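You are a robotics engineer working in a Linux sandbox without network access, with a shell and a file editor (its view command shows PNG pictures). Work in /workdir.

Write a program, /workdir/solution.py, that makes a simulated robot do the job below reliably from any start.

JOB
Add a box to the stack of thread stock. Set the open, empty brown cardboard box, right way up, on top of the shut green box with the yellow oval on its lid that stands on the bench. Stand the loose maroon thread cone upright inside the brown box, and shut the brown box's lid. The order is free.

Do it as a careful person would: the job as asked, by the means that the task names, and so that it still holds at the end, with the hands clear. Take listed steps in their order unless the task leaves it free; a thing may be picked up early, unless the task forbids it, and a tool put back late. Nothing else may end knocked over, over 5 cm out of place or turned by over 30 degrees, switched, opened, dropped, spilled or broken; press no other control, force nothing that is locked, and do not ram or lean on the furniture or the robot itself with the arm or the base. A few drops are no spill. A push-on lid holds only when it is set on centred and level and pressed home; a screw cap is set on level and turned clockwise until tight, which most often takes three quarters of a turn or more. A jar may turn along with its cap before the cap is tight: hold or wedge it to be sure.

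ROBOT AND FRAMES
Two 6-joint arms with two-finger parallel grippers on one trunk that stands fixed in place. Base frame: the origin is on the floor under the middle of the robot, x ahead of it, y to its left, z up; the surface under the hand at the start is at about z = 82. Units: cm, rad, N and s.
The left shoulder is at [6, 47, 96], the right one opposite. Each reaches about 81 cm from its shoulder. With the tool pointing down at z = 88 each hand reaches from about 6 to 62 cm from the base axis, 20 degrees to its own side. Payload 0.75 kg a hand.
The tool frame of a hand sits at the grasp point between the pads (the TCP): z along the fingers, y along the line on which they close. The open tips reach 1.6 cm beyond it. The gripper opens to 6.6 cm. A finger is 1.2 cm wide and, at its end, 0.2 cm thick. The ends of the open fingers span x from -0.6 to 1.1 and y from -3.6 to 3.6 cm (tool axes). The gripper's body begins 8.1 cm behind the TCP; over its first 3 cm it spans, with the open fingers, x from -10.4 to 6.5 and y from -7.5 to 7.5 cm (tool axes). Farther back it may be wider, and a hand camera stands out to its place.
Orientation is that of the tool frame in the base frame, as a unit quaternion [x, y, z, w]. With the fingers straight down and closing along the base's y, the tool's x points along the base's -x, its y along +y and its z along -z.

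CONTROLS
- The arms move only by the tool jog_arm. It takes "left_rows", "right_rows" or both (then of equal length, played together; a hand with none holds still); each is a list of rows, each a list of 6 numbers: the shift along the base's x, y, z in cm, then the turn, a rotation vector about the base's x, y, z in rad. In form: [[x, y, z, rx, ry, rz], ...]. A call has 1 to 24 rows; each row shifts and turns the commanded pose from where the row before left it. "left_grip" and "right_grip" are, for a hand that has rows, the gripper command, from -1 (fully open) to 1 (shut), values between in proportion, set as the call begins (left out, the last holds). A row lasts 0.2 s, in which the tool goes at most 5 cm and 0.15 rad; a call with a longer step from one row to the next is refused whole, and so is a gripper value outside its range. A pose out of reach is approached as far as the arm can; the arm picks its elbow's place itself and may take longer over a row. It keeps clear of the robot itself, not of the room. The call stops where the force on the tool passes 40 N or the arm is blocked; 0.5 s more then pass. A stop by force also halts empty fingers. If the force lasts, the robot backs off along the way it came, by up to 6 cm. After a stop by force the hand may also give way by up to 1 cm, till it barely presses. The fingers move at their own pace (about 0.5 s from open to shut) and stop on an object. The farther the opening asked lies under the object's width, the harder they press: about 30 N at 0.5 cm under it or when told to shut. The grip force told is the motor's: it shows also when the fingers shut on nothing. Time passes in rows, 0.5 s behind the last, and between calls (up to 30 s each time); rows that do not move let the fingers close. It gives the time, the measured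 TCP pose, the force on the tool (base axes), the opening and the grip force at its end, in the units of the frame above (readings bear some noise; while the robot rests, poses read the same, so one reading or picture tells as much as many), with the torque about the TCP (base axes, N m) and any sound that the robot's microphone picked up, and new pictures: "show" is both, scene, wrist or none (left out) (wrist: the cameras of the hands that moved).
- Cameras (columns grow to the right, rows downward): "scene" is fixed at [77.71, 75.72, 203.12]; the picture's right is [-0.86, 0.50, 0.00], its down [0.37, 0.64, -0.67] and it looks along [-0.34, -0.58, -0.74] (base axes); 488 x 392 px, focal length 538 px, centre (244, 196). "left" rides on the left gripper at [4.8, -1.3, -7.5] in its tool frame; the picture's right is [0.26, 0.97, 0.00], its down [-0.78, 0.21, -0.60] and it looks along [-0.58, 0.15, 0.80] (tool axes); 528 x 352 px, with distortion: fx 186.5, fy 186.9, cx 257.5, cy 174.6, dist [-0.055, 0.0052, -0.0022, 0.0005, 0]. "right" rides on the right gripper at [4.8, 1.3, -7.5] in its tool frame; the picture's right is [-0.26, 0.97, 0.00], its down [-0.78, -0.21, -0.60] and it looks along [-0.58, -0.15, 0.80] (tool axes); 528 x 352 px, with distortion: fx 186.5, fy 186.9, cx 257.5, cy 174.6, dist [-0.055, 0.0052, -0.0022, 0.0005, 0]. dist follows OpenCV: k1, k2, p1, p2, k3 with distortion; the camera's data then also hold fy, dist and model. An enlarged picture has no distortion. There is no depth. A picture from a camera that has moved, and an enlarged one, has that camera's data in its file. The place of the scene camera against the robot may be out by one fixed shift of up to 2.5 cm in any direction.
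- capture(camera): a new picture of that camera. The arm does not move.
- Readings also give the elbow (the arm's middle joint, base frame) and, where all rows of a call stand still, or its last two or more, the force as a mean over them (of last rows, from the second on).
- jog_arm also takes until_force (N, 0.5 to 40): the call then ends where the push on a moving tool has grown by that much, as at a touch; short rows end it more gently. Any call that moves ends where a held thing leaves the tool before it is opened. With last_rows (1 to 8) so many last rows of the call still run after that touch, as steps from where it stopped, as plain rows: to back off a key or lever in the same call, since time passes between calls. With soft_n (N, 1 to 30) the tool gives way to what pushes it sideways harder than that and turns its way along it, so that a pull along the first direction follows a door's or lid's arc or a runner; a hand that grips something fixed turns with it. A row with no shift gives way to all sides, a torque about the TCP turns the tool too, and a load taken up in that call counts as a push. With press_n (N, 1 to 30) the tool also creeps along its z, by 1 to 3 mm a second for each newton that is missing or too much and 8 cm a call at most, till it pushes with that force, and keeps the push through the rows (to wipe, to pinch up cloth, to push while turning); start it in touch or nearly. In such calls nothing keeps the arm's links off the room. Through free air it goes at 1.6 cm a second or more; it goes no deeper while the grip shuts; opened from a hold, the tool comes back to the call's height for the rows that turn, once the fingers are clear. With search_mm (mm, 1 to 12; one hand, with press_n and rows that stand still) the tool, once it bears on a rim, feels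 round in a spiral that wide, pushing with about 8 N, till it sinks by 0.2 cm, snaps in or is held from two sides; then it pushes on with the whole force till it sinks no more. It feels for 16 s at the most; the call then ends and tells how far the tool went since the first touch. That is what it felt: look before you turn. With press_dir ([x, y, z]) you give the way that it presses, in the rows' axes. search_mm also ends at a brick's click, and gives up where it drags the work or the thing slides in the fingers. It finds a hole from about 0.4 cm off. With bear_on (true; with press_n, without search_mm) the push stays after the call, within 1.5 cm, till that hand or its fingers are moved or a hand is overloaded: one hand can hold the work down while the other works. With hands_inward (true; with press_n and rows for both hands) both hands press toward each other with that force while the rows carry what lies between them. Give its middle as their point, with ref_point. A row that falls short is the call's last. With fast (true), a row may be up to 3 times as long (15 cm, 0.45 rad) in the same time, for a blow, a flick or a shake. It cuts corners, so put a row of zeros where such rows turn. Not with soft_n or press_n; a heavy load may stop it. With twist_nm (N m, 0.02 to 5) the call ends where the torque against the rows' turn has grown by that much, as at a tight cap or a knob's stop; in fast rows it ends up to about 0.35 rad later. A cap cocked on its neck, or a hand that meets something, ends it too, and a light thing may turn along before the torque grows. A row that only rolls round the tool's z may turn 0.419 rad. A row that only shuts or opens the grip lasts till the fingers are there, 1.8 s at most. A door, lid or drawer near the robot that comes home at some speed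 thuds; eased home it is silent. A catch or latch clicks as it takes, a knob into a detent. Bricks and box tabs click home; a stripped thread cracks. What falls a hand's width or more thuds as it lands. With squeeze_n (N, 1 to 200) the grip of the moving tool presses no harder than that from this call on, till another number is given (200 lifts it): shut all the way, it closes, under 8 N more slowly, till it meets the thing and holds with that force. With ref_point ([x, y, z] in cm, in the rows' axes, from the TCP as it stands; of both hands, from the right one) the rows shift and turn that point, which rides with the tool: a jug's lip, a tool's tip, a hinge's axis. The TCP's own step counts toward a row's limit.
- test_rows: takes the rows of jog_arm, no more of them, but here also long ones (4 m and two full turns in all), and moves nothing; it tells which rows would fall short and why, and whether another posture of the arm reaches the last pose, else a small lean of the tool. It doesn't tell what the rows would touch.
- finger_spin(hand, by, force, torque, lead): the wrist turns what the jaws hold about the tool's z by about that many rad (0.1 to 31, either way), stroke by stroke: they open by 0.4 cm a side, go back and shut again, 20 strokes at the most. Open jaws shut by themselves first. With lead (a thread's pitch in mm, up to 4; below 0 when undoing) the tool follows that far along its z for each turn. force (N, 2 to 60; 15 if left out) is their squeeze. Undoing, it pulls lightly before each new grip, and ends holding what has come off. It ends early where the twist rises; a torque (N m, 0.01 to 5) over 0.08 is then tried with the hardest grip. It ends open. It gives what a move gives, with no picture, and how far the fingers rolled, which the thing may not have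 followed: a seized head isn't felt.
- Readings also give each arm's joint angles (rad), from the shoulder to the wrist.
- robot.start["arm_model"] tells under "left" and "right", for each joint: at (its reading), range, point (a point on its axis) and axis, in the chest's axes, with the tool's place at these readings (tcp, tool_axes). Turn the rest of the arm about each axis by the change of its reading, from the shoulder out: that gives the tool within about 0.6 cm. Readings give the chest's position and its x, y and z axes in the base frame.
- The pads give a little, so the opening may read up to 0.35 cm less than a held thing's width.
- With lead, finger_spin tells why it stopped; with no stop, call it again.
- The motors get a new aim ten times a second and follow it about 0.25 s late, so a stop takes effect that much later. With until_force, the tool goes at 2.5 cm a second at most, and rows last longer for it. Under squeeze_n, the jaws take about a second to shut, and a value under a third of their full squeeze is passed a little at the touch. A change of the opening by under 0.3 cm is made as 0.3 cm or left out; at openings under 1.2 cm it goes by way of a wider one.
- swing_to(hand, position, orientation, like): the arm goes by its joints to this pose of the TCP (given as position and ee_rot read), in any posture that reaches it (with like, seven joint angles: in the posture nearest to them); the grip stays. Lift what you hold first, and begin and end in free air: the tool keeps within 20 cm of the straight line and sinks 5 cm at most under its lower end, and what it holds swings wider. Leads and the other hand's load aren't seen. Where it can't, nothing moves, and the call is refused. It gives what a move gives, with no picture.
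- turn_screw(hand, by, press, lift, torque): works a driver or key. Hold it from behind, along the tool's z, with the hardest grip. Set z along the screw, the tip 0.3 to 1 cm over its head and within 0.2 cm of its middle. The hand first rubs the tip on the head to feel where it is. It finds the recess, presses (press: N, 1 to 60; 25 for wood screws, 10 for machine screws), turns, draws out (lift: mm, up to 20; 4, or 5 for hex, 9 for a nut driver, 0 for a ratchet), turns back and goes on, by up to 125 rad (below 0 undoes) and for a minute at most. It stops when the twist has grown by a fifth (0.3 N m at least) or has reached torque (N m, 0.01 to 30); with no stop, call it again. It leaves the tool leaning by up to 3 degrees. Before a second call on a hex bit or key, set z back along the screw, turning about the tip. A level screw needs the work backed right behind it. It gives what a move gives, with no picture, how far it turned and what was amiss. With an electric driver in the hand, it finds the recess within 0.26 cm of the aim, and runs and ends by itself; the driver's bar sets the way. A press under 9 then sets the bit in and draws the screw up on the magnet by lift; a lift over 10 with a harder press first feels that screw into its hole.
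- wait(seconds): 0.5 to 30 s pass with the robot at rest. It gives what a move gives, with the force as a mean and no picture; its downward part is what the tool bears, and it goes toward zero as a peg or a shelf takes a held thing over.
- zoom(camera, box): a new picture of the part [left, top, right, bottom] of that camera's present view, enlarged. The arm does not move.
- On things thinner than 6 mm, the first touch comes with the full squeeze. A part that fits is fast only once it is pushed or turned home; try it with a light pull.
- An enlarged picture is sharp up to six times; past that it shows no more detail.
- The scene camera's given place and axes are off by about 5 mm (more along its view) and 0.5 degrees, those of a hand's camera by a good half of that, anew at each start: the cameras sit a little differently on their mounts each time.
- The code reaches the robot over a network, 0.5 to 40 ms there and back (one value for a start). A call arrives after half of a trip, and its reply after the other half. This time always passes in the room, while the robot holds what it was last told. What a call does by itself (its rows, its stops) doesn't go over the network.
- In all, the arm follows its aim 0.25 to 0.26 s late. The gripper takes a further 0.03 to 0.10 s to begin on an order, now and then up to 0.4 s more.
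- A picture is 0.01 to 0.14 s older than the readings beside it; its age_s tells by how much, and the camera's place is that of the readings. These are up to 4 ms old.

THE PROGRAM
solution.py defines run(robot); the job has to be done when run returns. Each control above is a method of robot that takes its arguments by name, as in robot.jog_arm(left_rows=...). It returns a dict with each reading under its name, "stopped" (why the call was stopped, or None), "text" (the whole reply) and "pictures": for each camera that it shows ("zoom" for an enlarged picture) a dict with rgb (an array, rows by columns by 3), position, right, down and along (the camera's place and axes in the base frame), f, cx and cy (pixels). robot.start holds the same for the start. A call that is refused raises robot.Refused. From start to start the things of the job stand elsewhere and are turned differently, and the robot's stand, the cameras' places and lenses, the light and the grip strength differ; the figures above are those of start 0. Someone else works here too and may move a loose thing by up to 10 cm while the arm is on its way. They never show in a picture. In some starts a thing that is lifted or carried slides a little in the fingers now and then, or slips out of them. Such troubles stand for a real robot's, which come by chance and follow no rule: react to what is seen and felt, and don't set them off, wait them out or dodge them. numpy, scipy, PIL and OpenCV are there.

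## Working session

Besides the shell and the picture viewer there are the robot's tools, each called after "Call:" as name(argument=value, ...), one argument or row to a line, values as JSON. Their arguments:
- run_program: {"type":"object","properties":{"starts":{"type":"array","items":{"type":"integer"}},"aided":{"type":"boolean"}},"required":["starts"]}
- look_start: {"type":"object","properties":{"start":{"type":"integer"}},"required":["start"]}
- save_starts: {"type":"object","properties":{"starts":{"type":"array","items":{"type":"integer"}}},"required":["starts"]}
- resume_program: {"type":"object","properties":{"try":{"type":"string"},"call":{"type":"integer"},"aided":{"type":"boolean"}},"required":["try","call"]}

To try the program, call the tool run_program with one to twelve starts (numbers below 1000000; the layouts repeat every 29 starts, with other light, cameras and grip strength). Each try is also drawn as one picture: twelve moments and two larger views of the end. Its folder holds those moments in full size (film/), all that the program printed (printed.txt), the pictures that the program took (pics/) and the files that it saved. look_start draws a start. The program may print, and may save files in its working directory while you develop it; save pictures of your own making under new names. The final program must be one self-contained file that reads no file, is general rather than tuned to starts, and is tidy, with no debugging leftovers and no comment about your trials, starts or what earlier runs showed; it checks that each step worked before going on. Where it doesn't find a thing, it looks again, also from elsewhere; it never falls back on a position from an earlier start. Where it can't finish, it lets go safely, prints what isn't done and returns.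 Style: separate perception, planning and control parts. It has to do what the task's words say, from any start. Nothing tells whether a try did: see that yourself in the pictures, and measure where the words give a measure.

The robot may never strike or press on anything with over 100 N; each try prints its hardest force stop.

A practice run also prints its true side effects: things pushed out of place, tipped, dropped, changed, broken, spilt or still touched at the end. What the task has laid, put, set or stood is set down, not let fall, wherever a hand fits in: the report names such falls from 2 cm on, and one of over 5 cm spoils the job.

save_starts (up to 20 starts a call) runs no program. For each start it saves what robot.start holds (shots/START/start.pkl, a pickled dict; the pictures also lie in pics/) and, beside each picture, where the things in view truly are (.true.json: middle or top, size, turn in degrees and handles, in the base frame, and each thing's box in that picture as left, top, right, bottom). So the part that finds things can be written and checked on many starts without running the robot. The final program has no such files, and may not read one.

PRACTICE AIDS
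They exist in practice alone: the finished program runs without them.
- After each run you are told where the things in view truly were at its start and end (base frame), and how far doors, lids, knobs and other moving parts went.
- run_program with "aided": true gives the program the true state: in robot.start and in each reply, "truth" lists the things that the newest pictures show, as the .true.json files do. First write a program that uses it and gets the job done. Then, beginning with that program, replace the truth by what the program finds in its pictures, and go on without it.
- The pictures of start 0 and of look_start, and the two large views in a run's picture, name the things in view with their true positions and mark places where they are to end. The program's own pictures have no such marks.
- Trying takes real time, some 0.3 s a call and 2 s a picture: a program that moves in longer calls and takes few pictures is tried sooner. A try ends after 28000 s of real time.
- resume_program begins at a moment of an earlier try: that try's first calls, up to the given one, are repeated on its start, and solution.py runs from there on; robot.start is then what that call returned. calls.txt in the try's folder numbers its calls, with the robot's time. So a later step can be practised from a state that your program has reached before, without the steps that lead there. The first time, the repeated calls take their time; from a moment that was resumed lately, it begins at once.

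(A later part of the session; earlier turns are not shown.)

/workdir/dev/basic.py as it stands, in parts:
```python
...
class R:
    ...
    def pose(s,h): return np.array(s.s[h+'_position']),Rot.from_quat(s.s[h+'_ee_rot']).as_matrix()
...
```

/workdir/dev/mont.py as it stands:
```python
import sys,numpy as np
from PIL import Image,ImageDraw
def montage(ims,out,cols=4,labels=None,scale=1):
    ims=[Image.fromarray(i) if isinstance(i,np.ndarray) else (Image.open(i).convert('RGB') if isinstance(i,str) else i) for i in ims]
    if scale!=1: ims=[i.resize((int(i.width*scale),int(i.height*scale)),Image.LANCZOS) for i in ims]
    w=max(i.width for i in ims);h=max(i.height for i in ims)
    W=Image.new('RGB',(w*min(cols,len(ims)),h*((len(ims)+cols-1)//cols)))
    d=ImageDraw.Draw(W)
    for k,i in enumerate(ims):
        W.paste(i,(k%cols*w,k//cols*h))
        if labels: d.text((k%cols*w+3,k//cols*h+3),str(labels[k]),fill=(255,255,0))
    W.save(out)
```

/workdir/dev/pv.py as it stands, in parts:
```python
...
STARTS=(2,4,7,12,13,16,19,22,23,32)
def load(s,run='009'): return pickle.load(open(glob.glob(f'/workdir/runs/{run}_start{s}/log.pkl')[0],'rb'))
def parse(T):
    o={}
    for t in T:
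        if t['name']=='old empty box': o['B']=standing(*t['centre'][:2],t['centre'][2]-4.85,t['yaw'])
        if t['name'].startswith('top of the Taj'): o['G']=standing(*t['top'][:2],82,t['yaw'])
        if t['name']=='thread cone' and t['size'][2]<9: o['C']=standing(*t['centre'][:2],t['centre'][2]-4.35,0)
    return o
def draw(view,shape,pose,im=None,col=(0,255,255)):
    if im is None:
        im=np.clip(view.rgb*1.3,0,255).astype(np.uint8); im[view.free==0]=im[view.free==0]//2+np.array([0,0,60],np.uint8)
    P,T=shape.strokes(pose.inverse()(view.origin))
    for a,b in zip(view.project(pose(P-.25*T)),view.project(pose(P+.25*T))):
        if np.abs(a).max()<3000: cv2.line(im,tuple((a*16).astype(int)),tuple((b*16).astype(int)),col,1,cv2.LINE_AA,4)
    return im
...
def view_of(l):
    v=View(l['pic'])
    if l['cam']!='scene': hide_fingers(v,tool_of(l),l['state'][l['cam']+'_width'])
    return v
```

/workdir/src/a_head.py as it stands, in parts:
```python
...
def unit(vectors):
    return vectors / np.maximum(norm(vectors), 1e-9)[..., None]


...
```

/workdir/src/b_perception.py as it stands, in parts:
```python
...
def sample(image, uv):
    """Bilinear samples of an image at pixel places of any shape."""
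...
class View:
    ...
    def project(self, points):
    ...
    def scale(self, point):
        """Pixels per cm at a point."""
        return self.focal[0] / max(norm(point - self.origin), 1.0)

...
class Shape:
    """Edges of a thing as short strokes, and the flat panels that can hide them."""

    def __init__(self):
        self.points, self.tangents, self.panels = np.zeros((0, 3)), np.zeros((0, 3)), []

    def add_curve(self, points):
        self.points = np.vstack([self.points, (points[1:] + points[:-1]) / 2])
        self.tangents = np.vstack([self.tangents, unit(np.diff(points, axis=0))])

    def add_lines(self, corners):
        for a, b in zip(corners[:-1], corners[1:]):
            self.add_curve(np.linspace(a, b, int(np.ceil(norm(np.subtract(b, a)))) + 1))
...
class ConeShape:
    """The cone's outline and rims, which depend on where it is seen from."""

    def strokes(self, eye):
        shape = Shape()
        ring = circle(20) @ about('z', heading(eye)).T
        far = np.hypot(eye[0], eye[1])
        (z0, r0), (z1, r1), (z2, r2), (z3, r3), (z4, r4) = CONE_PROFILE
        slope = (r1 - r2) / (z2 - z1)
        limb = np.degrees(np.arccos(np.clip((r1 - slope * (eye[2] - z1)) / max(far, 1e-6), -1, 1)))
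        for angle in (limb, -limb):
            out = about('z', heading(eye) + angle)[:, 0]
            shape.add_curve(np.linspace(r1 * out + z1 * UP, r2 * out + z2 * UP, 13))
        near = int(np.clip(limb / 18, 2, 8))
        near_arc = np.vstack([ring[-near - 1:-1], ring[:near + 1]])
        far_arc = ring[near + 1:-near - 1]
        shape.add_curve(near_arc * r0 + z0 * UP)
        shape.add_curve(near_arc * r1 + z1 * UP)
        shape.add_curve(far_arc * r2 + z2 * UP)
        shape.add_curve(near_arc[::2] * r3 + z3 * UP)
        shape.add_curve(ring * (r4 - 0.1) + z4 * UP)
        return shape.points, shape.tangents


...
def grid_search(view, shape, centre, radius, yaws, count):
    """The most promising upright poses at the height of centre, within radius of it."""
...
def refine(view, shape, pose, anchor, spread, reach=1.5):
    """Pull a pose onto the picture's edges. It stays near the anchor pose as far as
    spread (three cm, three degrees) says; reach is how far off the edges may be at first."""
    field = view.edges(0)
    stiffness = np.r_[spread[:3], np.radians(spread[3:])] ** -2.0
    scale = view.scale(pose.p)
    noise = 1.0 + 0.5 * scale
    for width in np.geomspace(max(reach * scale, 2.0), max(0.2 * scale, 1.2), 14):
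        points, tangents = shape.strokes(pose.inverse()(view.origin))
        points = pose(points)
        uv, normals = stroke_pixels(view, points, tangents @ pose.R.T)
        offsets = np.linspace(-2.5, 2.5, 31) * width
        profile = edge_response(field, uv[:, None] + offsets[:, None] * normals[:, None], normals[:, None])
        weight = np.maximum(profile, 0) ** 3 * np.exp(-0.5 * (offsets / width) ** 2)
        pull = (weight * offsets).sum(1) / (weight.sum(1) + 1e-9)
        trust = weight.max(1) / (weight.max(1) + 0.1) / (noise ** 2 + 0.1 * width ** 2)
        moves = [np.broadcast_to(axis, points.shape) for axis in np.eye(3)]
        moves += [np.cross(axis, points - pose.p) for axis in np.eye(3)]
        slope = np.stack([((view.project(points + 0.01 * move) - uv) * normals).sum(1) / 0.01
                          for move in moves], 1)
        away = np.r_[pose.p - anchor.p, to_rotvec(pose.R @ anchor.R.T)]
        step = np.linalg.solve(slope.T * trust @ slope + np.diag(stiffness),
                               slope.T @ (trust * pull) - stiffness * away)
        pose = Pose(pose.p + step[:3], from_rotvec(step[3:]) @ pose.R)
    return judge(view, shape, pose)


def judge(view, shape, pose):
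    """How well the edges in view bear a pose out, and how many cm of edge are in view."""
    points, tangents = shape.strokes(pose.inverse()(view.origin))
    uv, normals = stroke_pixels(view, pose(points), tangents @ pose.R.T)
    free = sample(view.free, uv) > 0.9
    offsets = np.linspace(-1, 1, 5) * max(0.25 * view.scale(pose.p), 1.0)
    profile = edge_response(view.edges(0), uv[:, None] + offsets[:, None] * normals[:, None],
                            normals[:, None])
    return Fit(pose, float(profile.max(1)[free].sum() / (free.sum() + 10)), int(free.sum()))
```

View /workdir/pics/z.png

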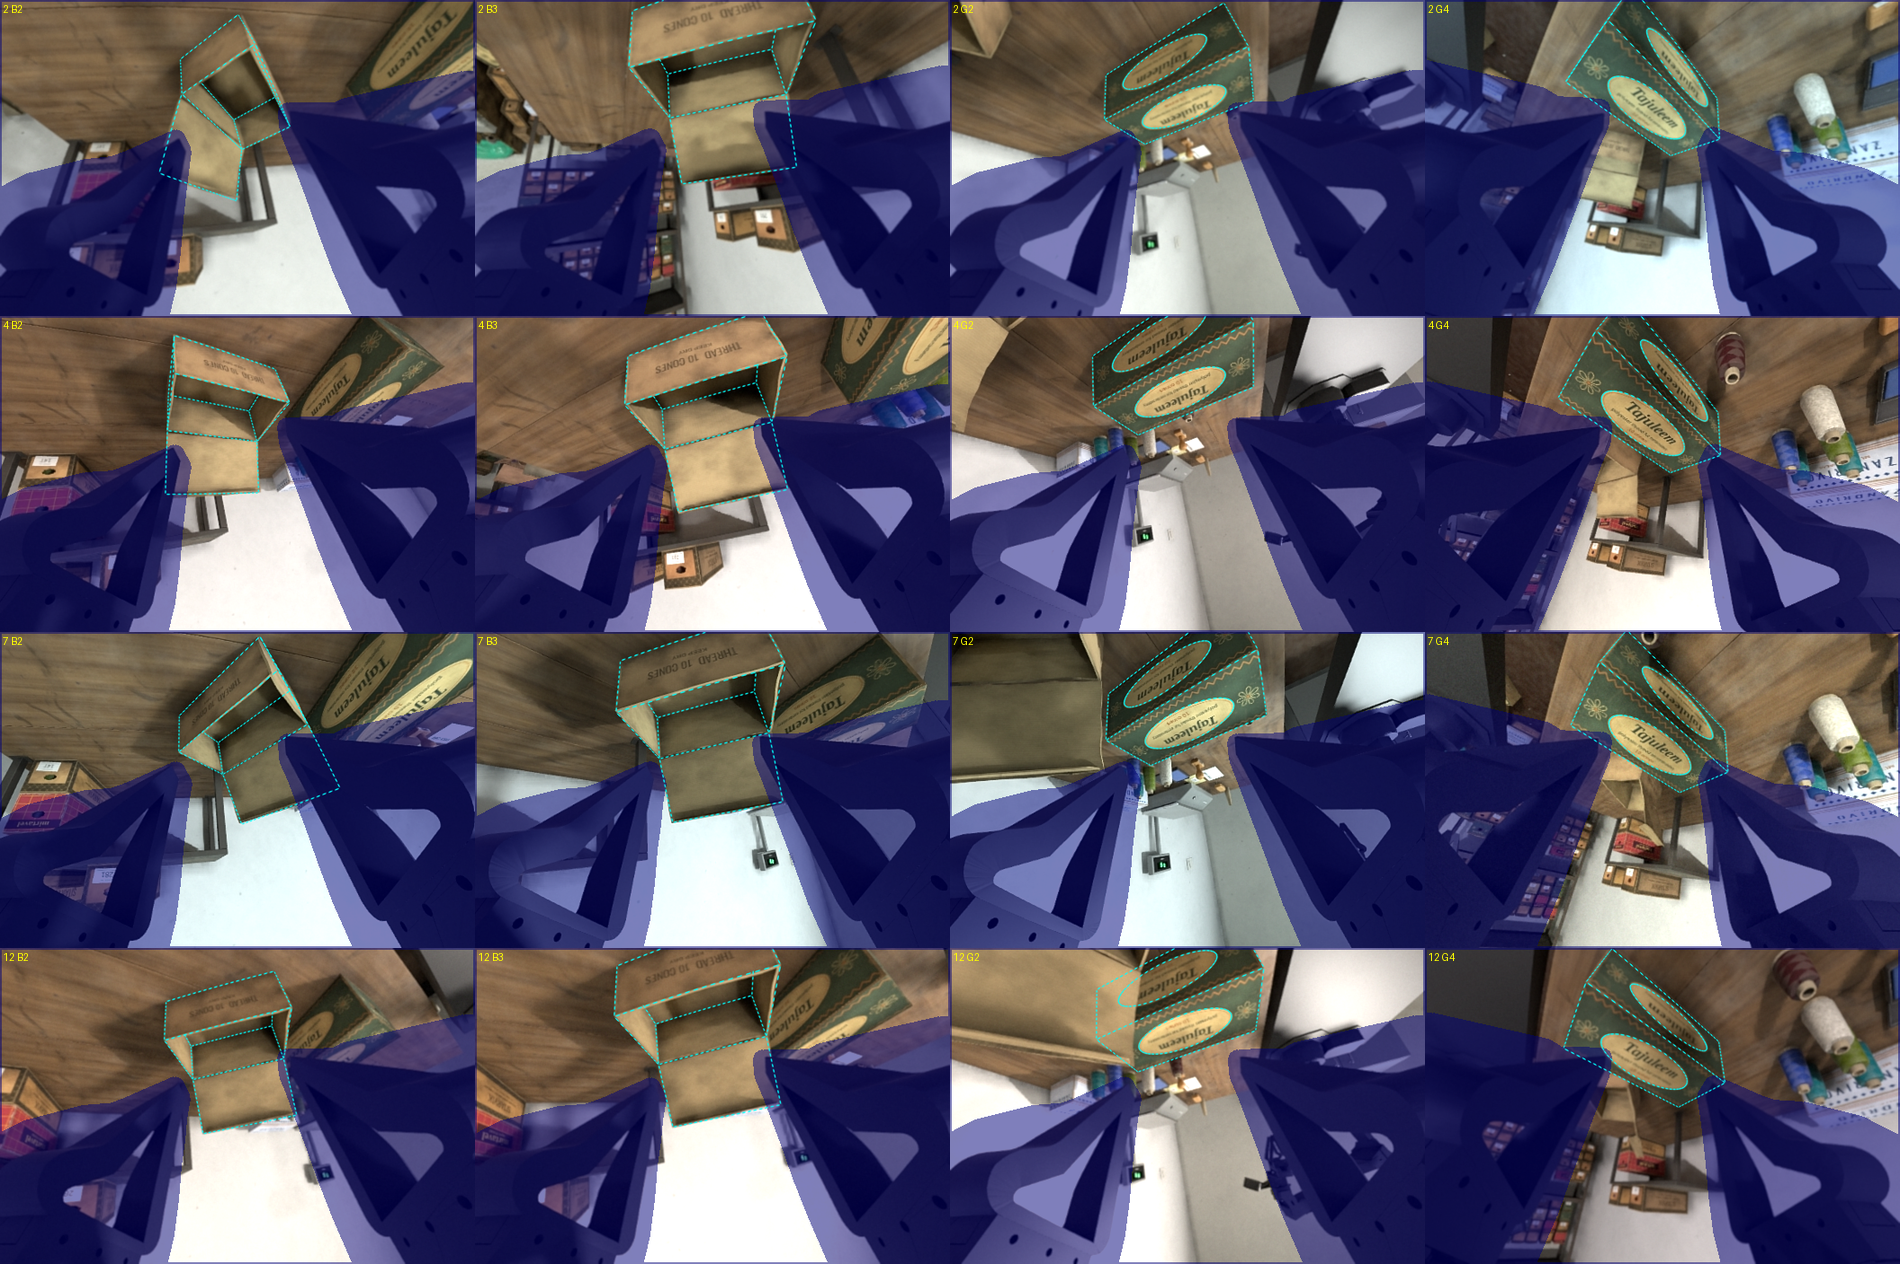

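```bash
cd /workdir; python - <<'E'
p='src/b_perception.py'; s=open(p).read()
s=s.replace('''    """Edges of a thing as short strokes, and the flat panels that can hide them."""
''','''    """Edges of a thing as short strokes, and the flat panels that can hide them."""

    slack = 0.25    # how far real edges stray from the model's
''')
s=s.replace('''    """The cone's outline and rims, which depend on where it is seen from."""
''','''    """The cone's outline and rims, which depend on where it is seen from."""

    slack = 0.08
''')
s=s.replace("noise = 1.0 + 0.5 * scale","noise = 1.0 + 2 * shape.slack * scale")
s=s.replace("max(0.2 * scale, 1.2), 14)","max(0.8 * shape.slack * scale, 1.2), 14)")
s=s.replace("max(0.25 * view.scale(pose.p), 1.0)","max(shape.slack * view.scale(pose.p), 1.0)")
s+='''
def maroon_contrast(view, poses_p, R):
    """How much more maroon a cone's body would be than its surroundings, for many places."""
    maroon = np.minimum(view.red - view.yellow, 2 * view.red + 0.1)
    maroon = cv2.GaussianBlur(maroon, (0, 0), max(0.3 * view.scale(poses_p.reshape(-1, 3).mean(0)), 0.7))
    layers = np.dstack([maroon * view.free, view.free])
    axis = poses_p[..., None, :] + np.array([1.5, 2.5, 3.5, 4.5, 5.5])[:, None] * R[:, 2]
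    across = unit(np.cross(R[:, 2], unit(axis - view.origin)))
    toward = np.cross(across, R[:, 2]) * np.sign(np.sum(np.cross(across, R[:, 2]) * (view.origin - axis), -1))[..., None]

    def mean(offsets, lift):
        values = sum(sample(layers, view.project(axis + offset * across + lift * toward)).sum(-2)
                     for offset in offsets)
        return values[..., 0] / (values[..., 1] + 1e-6), values[..., 1] / (5 * len(offsets))

    body, seen = mean((-1.0, 0.0, 1.0), 1.5)
    around, _ = mean((-3.8, -3.0, 3.0, 3.8), 0.0)
    return (body - around) * np.minimum(2 * seen, 1)
'''
open(p,'w').write(s)
E
cd dev; cat > t4.py <<'E'
from pv import *
ims=[];lb=[]
shape=ConeShape()
for s in STARTS:
    L={l['tag']:l for l in load(s)}
    for tag in('full','C','G3','C1','C2','C3'):
        T=parse(L['full']['truth']); T.update(parse(L[tag]['truth'] or []))
        v=view_of(L[tag]); t0=time.time()
        ticks=np.arange(-22,22,.6); c=T['G'].p+[0,22,0]
        places=c+np.stack(np.meshgrid(ticks,ticks,[0.],indexing='ij'),-1)[:,:,0]
        m=maroon_contrast(v,places,np.eye(3))
        pk=np.argwhere(m==maximum_filter(m,7)); pk=pk[np.argsort(-m[tuple(pk.T)])[:3]]
        sp=[5,5,1.5,.7,.7,1] if L[tag]['cam']=='scene' else [5,5,1.,4,4,1]
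        F=[]
        for i,j in pk:
            cand=grid_search(v,shape,places[i,j],2.5,[0],4)
            f=max([refine(v,shape,p,p,sp,.6) for p in cand],key=lambda f:f.score)
            F.append((f,float(maroon_contrast(v,f.pose.p,f.pose.R))))
        k=int(np.argmax([f.score*min(c,.25) for f,c in F])); f=F[k][0]
        print(s,tag,k,' '.join('%.2f/%.2f'%(f.score,c) for f,c in F),f.seen,f.pose([0,0,7])-T['C'].p-[0,0,7],'%.1f'%f.pose.tilt,'t %.1f'%(time.time()-t0))
        if tag in('C','C1','C3'):
            im=draw(v,shape,f.pose); u=np.clip(v.project(T['C']([0,0,4])),90,v.size-90).astype(int)
            ims.append(im[u[1]-90:u[1]+90,u[0]-90:u[0]+90]);lb.append(f'{s} {tag}')
montage(ims,'/workdir/pics/z.png',labels=lb,cols=9,scale=1.15)
E
python t4.py
```

```text
2 full 0 0.55/0.26 0.20/-0.15 0.23/-0.11 77 [-2.53 -0.41 -1.08] 0.3 t 0.2
2 C 0 0.73/0.28 0.33/-0.27 0.32/-0.27 77 [-2.22 -0.03 -0.19] 0.2 t 0.2
2 G3 2 0.16/0.12 0.32/0.04 0.26/0.08 77 [ 3.21 -4.73  0.18] 4.7 t 0.2
2 C1 1 0.16/-0.18 0.68/0.34 0.29/0.27 77 [ 0.16  0.03 -0.41] 1.0 t 0.2
2 C2 0 0.66/0.36 0.27/-0.05 0.51/0.09 74 [ 0.01 -0.26 -0.14] 2.3 t 0.2
2 C3 0 0.65/0.35 0.26/0.32 0.39/-0.11 74 [ 0.09 -0.39 -0.11] 1.9 t 0.2
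4 full 2 0.38/-0.20 0.18/0.11 0.22/0.15 77 [-17.82 -16.96  -0.36] 0.1 t 0.2
4 C 0 0.30/0.23 0.46/-0.06 0.24/0.04 25 [12.17  0.31  0.03] 0.1 t 0.2
4 G3 0 0.60/0.41 0.14/0.04 0.17/0.04 77 [1.35 0.65 0.4 ] 4.9 t 0.2
4 C1 0 0.65/0.34 0.10/0.29 0.27/-0.16 77 [ 0.04  0.28 -0.5 ] 0.3 t 0.2
4 C2 0 0.63/0.37 0.23/0.16 0.32/-0.07 74 [-0.37  0.43  0.4 ] 1.4 t 0.2
4 C3 0 0.58/0.38 0.27/-0.03 0.14/0.07 74 [-0.26  0.2   0.21] 0.8 t 0.2
7 full 2 0.18/-0.21 0.17/-0.18 0.18/-0.06 77 [21.08 -8.9  -0.2 ] 0.1 t 0.2
7 C 1 0.22/0.01 0.20/0.09 0.18/-0.02 77 [1.81 3.01 0.15] 0.1 t 0.2
7 G3 1 0.61/0.00 0.14/0.05 0.18/0.02 71 [32.75 30.22 -0.6 ] 7.9 t 0.2
7 C1 0 0.64/0.31 0.27/0.13 0.11/0.08 77 [ 0.88 -0.15 -0.31] 2.5 t 0.2
7 C2 0 0.63/0.34 0.31/-0.09 0.13/0.01 74 [0.15 0.2  0.14] 2.8 t 0.2
7 C3 0 0.58/0.33 0.27/-0.10 0.15/0.04 74 [-0.11  0.27  0.11] 2.5 t 0.2
12 full 0 0.36/0.24 0.43/0.00 0.22/0.11 77 [1.02 6.33 0.37] 0.1 t 0.1
12 C 0 0.48/0.15 0.22/0.22 0.22/0.08 77 [ 0.94  2.86 -0.08] 0.1 t 0.2
12 G3 0 0.54/0.39 0.14/-0.01 0.30/-0.01 77 [ 0.55 -0.41 -0.53] 4.6 t 0.2
12 C1 1 0.25/-0.19 0.66/0.34 0.33/-0.15 77 [ 0.27 -0.74 -0.4 ] 3.4 t 0.2
12 C2 0 0.59/0.36 0.55/0.08 0.24/-0.29 74 [ 0.22 -0.59  0.09] 4.6 t 0.2
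12 C3 0 0.55/0.37 0.56/0.16 0.23/0.10 74 [ 0.22 -0.56  0.13] 7.0 t 0.2
13 full 1 0.19/0.03 0.54/0.26 0.14/0.12 77 [ 0.99 -2.48 -0.96] 0.2 t 0.2
13 C 0 0.75/0.26 0.21/-0.01 0.06/0.01 77 [ 1.05 -2.2   0.14] 0.1 t 0.2
13 G3 1 0.11/0.00 0.23/0.07 0.32/0.00 60 [ -3.42 -21.33  -0.05] 0.4 t 0.2
13 C1 0 0.65/0.33 0.29/-0.16 0.25/-0.22 77 [-0.82  0.67 -0.57] 2.0 t 0.2
13 C2 1 0.50/0.05 0.62/0.35 0.29/-0.07 74 [-0.82  0.21 -0.26] 3.3 t 0.2
13 C3 1 0.60/-0.01 0.56/0.35 0.32/-0.03 74 [-0.52  0.04 -0.22] 3.3 t 0.2
16 full 1 0.54/-0.76 0.32/0.36 0.19/-0.30 77 [-2.23 -1.03 -0.24] 0.2 t 0.2
16 C 0 0.47/0.37 0.38/-0.04 0.26/0.02 77 [-2.29 -0.93 -0.34] 0.1 t 0.2
16 G3 1 0.18/0.06 0.19/0.07 0.21/-0.09 58 [  1.3  -14.99   0.03] 1.3 t 0.2
16 C1 0 0.63/0.33 0.24/-0.18 0.16/-0.05 77 [ 0.74  1.45 -0.47] 1.9 t 0.2
16 C2 1 0.61/0.20 0.62/0.37 0.30/0.07 74 [-0.15  1.28 -0.06] 0.2 t 0.2
16 C3 1 0.59/0.20 0.60/0.37 0.27/0.22 74 [-0.23  0.3  -0.36] 9.2 t 0.2Traceback (most recent call last):
  File "/workdir/dev/t4.py", line 20, in <module>
    print(s,tag,k,' '.join('%.2f/%.2f'%(f.score,c) for f,c in F),f.seen,f.pose([0,0,7])-T['C'].p-[0,0,7],'%.1f'%f.pose.tilt,'t %.1f'%(time.time()-t0))
                                                                                        ~^^^^^
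KeyError: 'C'
```

View /workdir/pics/z.png

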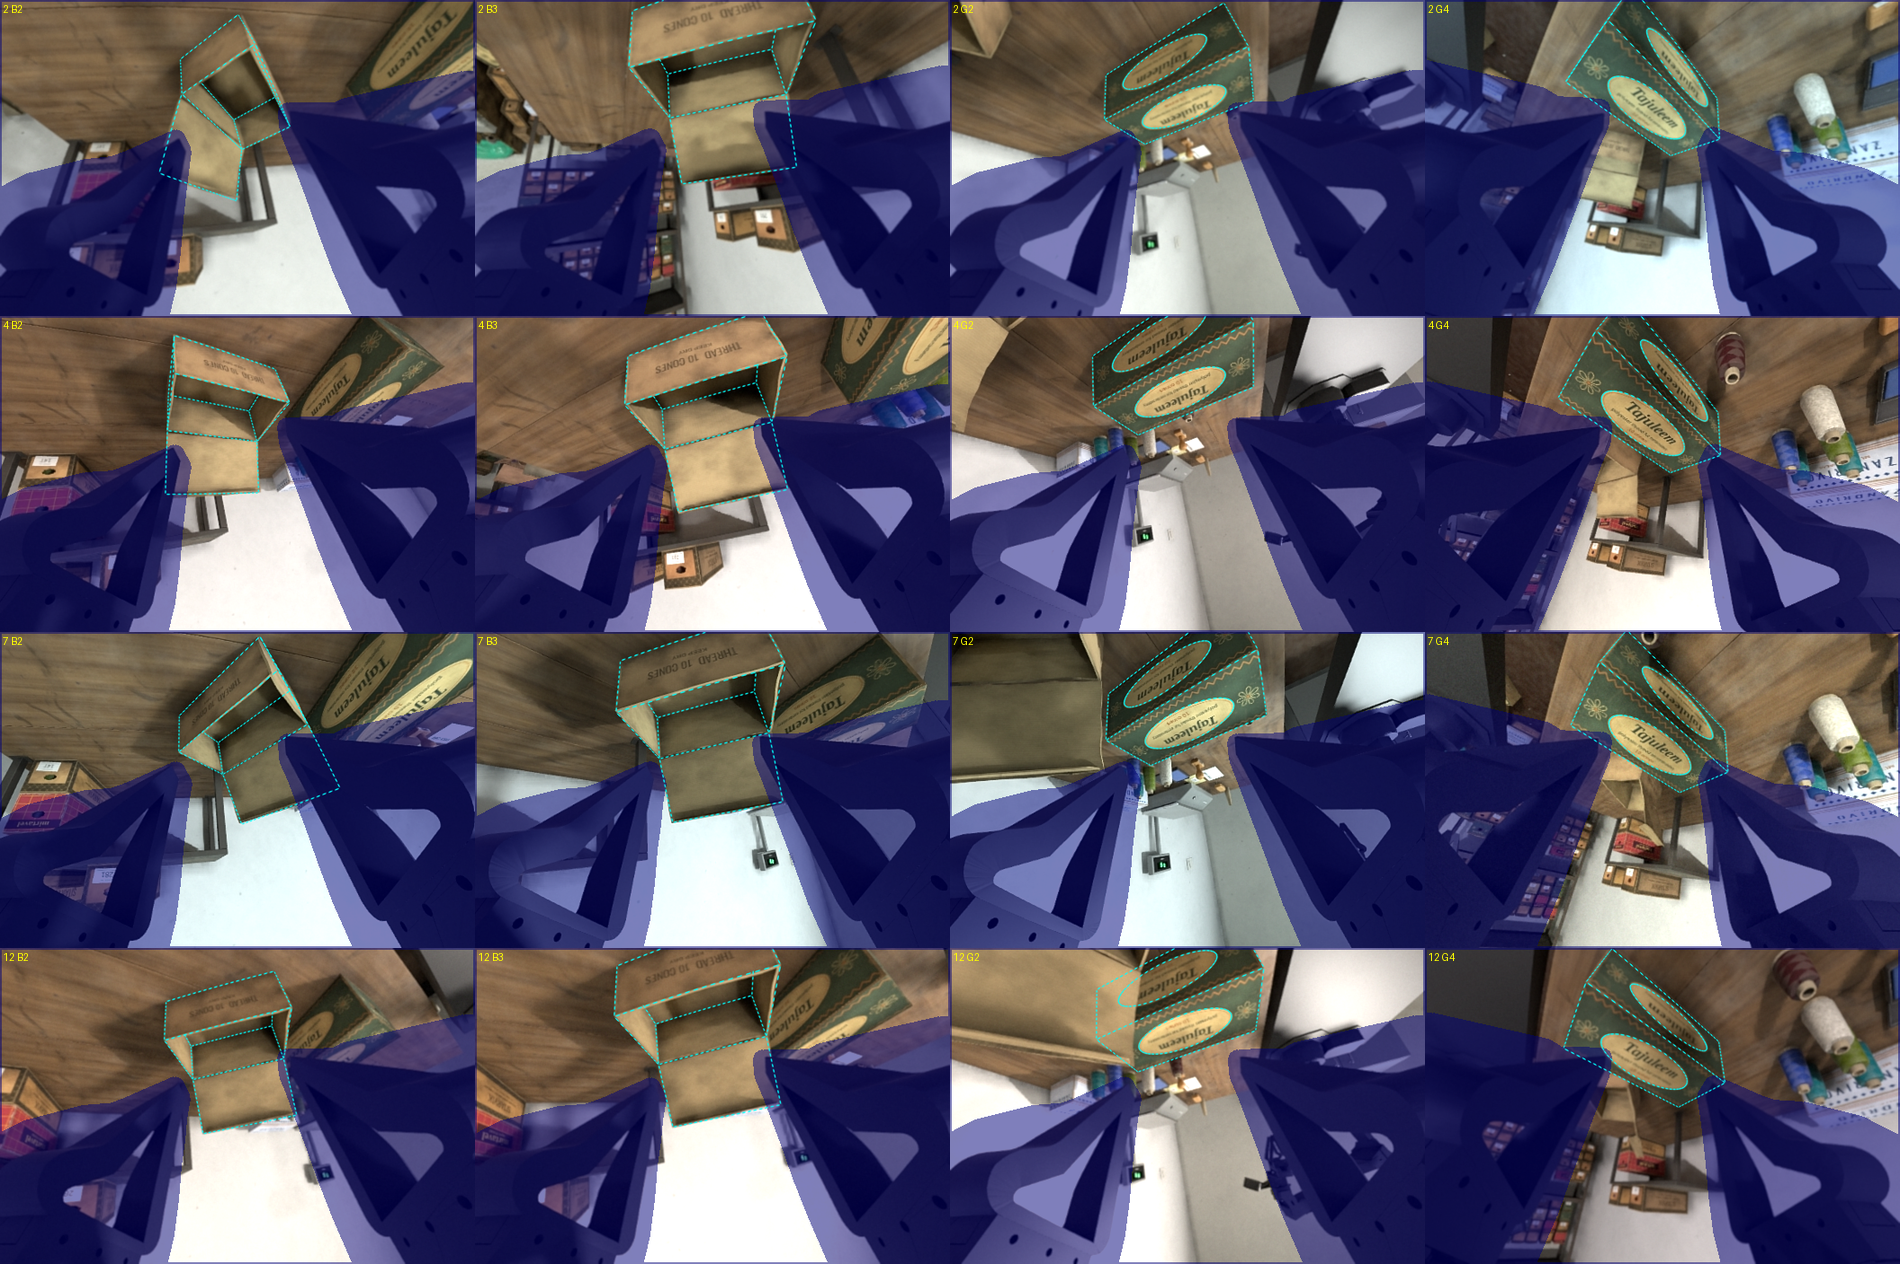

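```bash
cd /workdir; python - <<'E'
p='src/b_perception.py'; s=open(p).read()
s=s[:s.index('\ndef maroon_contrast')]
s+='''
def maroon_contrast(view, places, R):
    """How much more maroon than its surroundings a cone's body would be, at each place."""
    maroon = np.minimum(view.red - view.yellow, 2 * view.red + 0.1)
    maroon = np.maximum(maroon - np.median(maroon[view.free > 0]), 0)
    layers = np.dstack([maroon * view.free, view.free])
    axis = places[..., None, :] + np.linspace(1.5, 6, 7)[:, None] * R[:, 2]
    across = unit(np.cross(R[:, 2], view.origin - axis))
    front = np.cross(across, R[:, 2])

    def mean(offsets, forward):
        total = sum(sample(layers, view.project(axis + offset * across + forward * front)).mean(-2)
                    for offset in offsets) / len(offsets)
        return total[..., 0] / np.maximum(total[..., 1], 0.5)

    return mean((-1.2, -0.6, 0.0, 0.6, 1.2), 1.3) - mean((-3.8, -3.0, 3.0, 3.8), 0.0)
'''
open(p,'w').write(s)
E
cd dev; sed -i "s/T=parse(L\['full'\]\['truth'\]); T.update/T=parse(L['C1']['truth']); T.update(parse(L['full']['truth'])); T.update/" t4.py; python t4.py | awk '$2!="G3"'
```

```text
2 full 0 0.55/0.27 0.24/-0.00 0.16/-0.00 77 [-2.53 -0.41 -1.08] 0.3 t 0.2
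2 C 0 0.73/0.28 0.24/0.04 0.52/-0.01 77 [-2.22 -0.03 -0.19] 0.2 t 0.2
2 C1 0 0.68/0.35 0.17/-0.01 0.31/-0.04 77 [ 0.16  0.03 -0.41] 1.0 t 0.2
2 C2 0 0.66/0.36 0.27/0.04 0.14/0.05 74 [ 0.01 -0.26 -0.14] 2.3 t 0.2
2 C3 0 0.65/0.36 0.26/0.03 0.26/0.03 74 [ 0.09 -0.39 -0.11] 1.9 t 0.2
4 full 0 0.32/0.05 0.22/0.01 0.22/0.01 77 [ 1.18  2.31 -0.59] 0.2 t 0.2
4 C 0 0.30/0.12 0.46/0.03 0.19/0.05 25 [12.17  0.31  0.03] 0.1 t 0.2
4 C1 0 0.65/0.36 0.11/-0.01 0.30/-0.08 77 [ 0.04  0.28 -0.5 ] 0.3 t 0.2
4 C2 0 0.63/0.38 0.18/-0.01 0.28/0.02 74 [-0.37  0.43  0.4 ] 1.4 t 0.2
4 C3 0 0.58/0.38 0.25/0.04 0.23/0.02 74 [-0.26  0.2   0.21] 0.8 t 0.2
7 full 0 0.20/0.03 0.15/0.02 0.17/-0.02 77 [ 1.5   5.01 -0.34] 0.1 t 0.2
7 C 0 0.20/0.09 0.22/0.01 0.16/-0.02 77 [1.81 3.01 0.15] 0.1 t 0.2
7 C1 0 0.64/0.31 0.37/0.01 0.15/-0.02 77 [ 0.88 -0.15 -0.31] 2.5 t 0.2
7 C2 0 0.63/0.34 0.12/0.03 0.15/0.03 74 [0.15 0.2  0.14] 2.8 t 0.2
7 C3 0 0.58/0.33 0.15/0.05 0.04/0.01 74 [-0.11  0.27  0.11] 2.5 t 0.2
12 full 0 0.36/0.21 0.32/0.01 0.23/0.00 77 [1.02 6.33 0.37] 0.1 t 0.2
12 C 0 0.48/0.20 0.29/-0.00 0.36/-0.01 77 [ 0.94  2.86 -0.08] 0.1 t 0.2
12 C1 0 0.66/0.34 0.15/0.01 0.11/0.00 77 [ 0.27 -0.74 -0.4 ] 3.4 t 0.2
12 C2 0 0.59/0.36 0.30/-0.02 0.28/0.01 74 [ 0.22 -0.59  0.09] 4.6 t 0.2
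12 C3 0 0.55/0.38 0.40/0.01 0.14/-0.02 74 [ 0.22 -0.56  0.13] 7.0 t 0.2
13 full 0 0.54/0.27 0.13/0.01 0.33/0.02 77 [ 0.99 -2.48 -0.96] 0.2 t 0.2
13 C 0 0.75/0.27 0.04/0.01 0.06/-0.00 77 [ 1.05 -2.2   0.14] 0.1 t 0.2
13 C1 0 0.65/0.33 0.29/0.03 0.29/-0.00 77 [-0.82  0.67 -0.57] 2.0 t 0.2
13 C2 0 0.62/0.35 0.24/-0.01 0.24/-0.02 74 [-0.82  0.21 -0.26] 3.3 t 0.2
13 C3 0 0.56/0.35 0.32/0.02 0.14/0.02 74 [-0.52  0.04 -0.22] 3.3 t 0.2
16 full 0 0.32/0.32 0.54/-0.00 0.21/-0.01 77 [-2.23 -1.03 -0.24] 0.2 t 0.2
16 C 0 0.47/0.36 0.38/-0.02 0.26/0.02 77 [-2.29 -0.93 -0.34] 0.1 t 0.2
16 C1 0 0.63/0.32 0.19/0.01 0.27/-0.01 77 [ 0.74  1.45 -0.47] 1.9 t 0.2
16 C2 0 0.62/0.36 0.31/0.04 0.16/0.00 74 [-0.15  1.28 -0.06] 0.2 t 0.2
16 C3 0 0.60/0.33 0.36/-0.00 0.11/-0.02 74 [-0.29  0.83 -0.05] 0.3 t 0.2
19 full 2 0.22/0.00 0.18/-0.00 0.16/0.01 77 [  3.51 -10.46  -0.07] 0.1 t 0.2
19 C 1 0.38/0.02 0.34/0.02 0.29/0.00 46 [-10.67  -0.66  -0.09] 0.0 t 0.2
19 C1 0 0.70/0.36 0.27/0.01 0.13/0.01 77 [ 0.52  1.3  -0.64] 1.3 t 0.2
19 C2 0 0.70/0.38 0.19/0.01 0.16/-0.01 74 [ 0.15  0.77 -0.63] 0.6 t 0.2
19 C3 0 0.66/0.37 0.61/-0.00 0.63/-0.00 74 [-0.67 -0.08 -0.55] 1.2 t 0.2
22 full 0 0.33/0.13 0.14/0.00 0.15/0.01 77 [-0.45 -0.33 -0.11] 0.1 t 0.2
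22 C 0 0.44/0.14 0.04/0.01 0.07/-0.01 77 [-0.44 -0.25 -0.28] 0.1 t 0.2
22 C1 0 0.57/0.32 0.20/0.00 0.07/0.01 77 [ 0.54  0.09 -0.24] 2.0 t 0.2
22 C2 0 0.58/0.31 0.24/-0.01 0.17/-0.01 74 [0.17 0.34 0.12] 2.5 t 0.2
22 C3 0 0.58/0.29 0.30/0.06 0.26/0.00 74 [ 1.78  0.43 -0.4 ] 1.8 t 0.2
23 full 0 0.47/0.34 0.17/0.00 0.21/-0.01 77 [ 0.21  0.94 -0.71] 0.2 t 0.2
23 C 0 0.63/0.40 0.19/-0.03 0.18/0.01 77 [-0.27  1.34 -0.2 ] 0.1 t 0.2
23 C1 0 0.56/0.35 0.19/-0.01 0.29/-0.01 77 [ 1.97 -2.07 -0.81] 4.4 t 0.2
23 C2 0 0.56/0.36 0.32/-0.00 0.35/-0.00 74 [ 1.12 -1.63 -0.48] 3.1 t 0.2
23 C3 0 0.61/0.34 0.30/0.05 0.08/-0.00 74 [ 0.89 -1.85 -0.64] 2.1 t 0.2
32 full 2 0.09/-0.03 0.22/0.01 0.19/0.01 77 [-23.05  11.08  -0.27] 0.0 t 0.2
32 C 1 0.18/0.05 0.41/0.11 0.18/0.07 19 [12.24  0.46 -0.06] 0.0 t 0.2
32 C1 0 0.62/0.36 0.24/-0.01 0.19/-0.02 77 [-0.25  0.02 -0.56] 1.8 t 0.2
32 C2 0 0.59/0.38 0.18/-0.02 0.50/-0.01 74 [-0.31 -0.17 -0.38] 3.2 t 0.2
32 C3 0 0.60/0.38 0.19/0.03 0.21/0.03 74 [-0.27 -0.11 -0.16] 2.9 t 0.2
```

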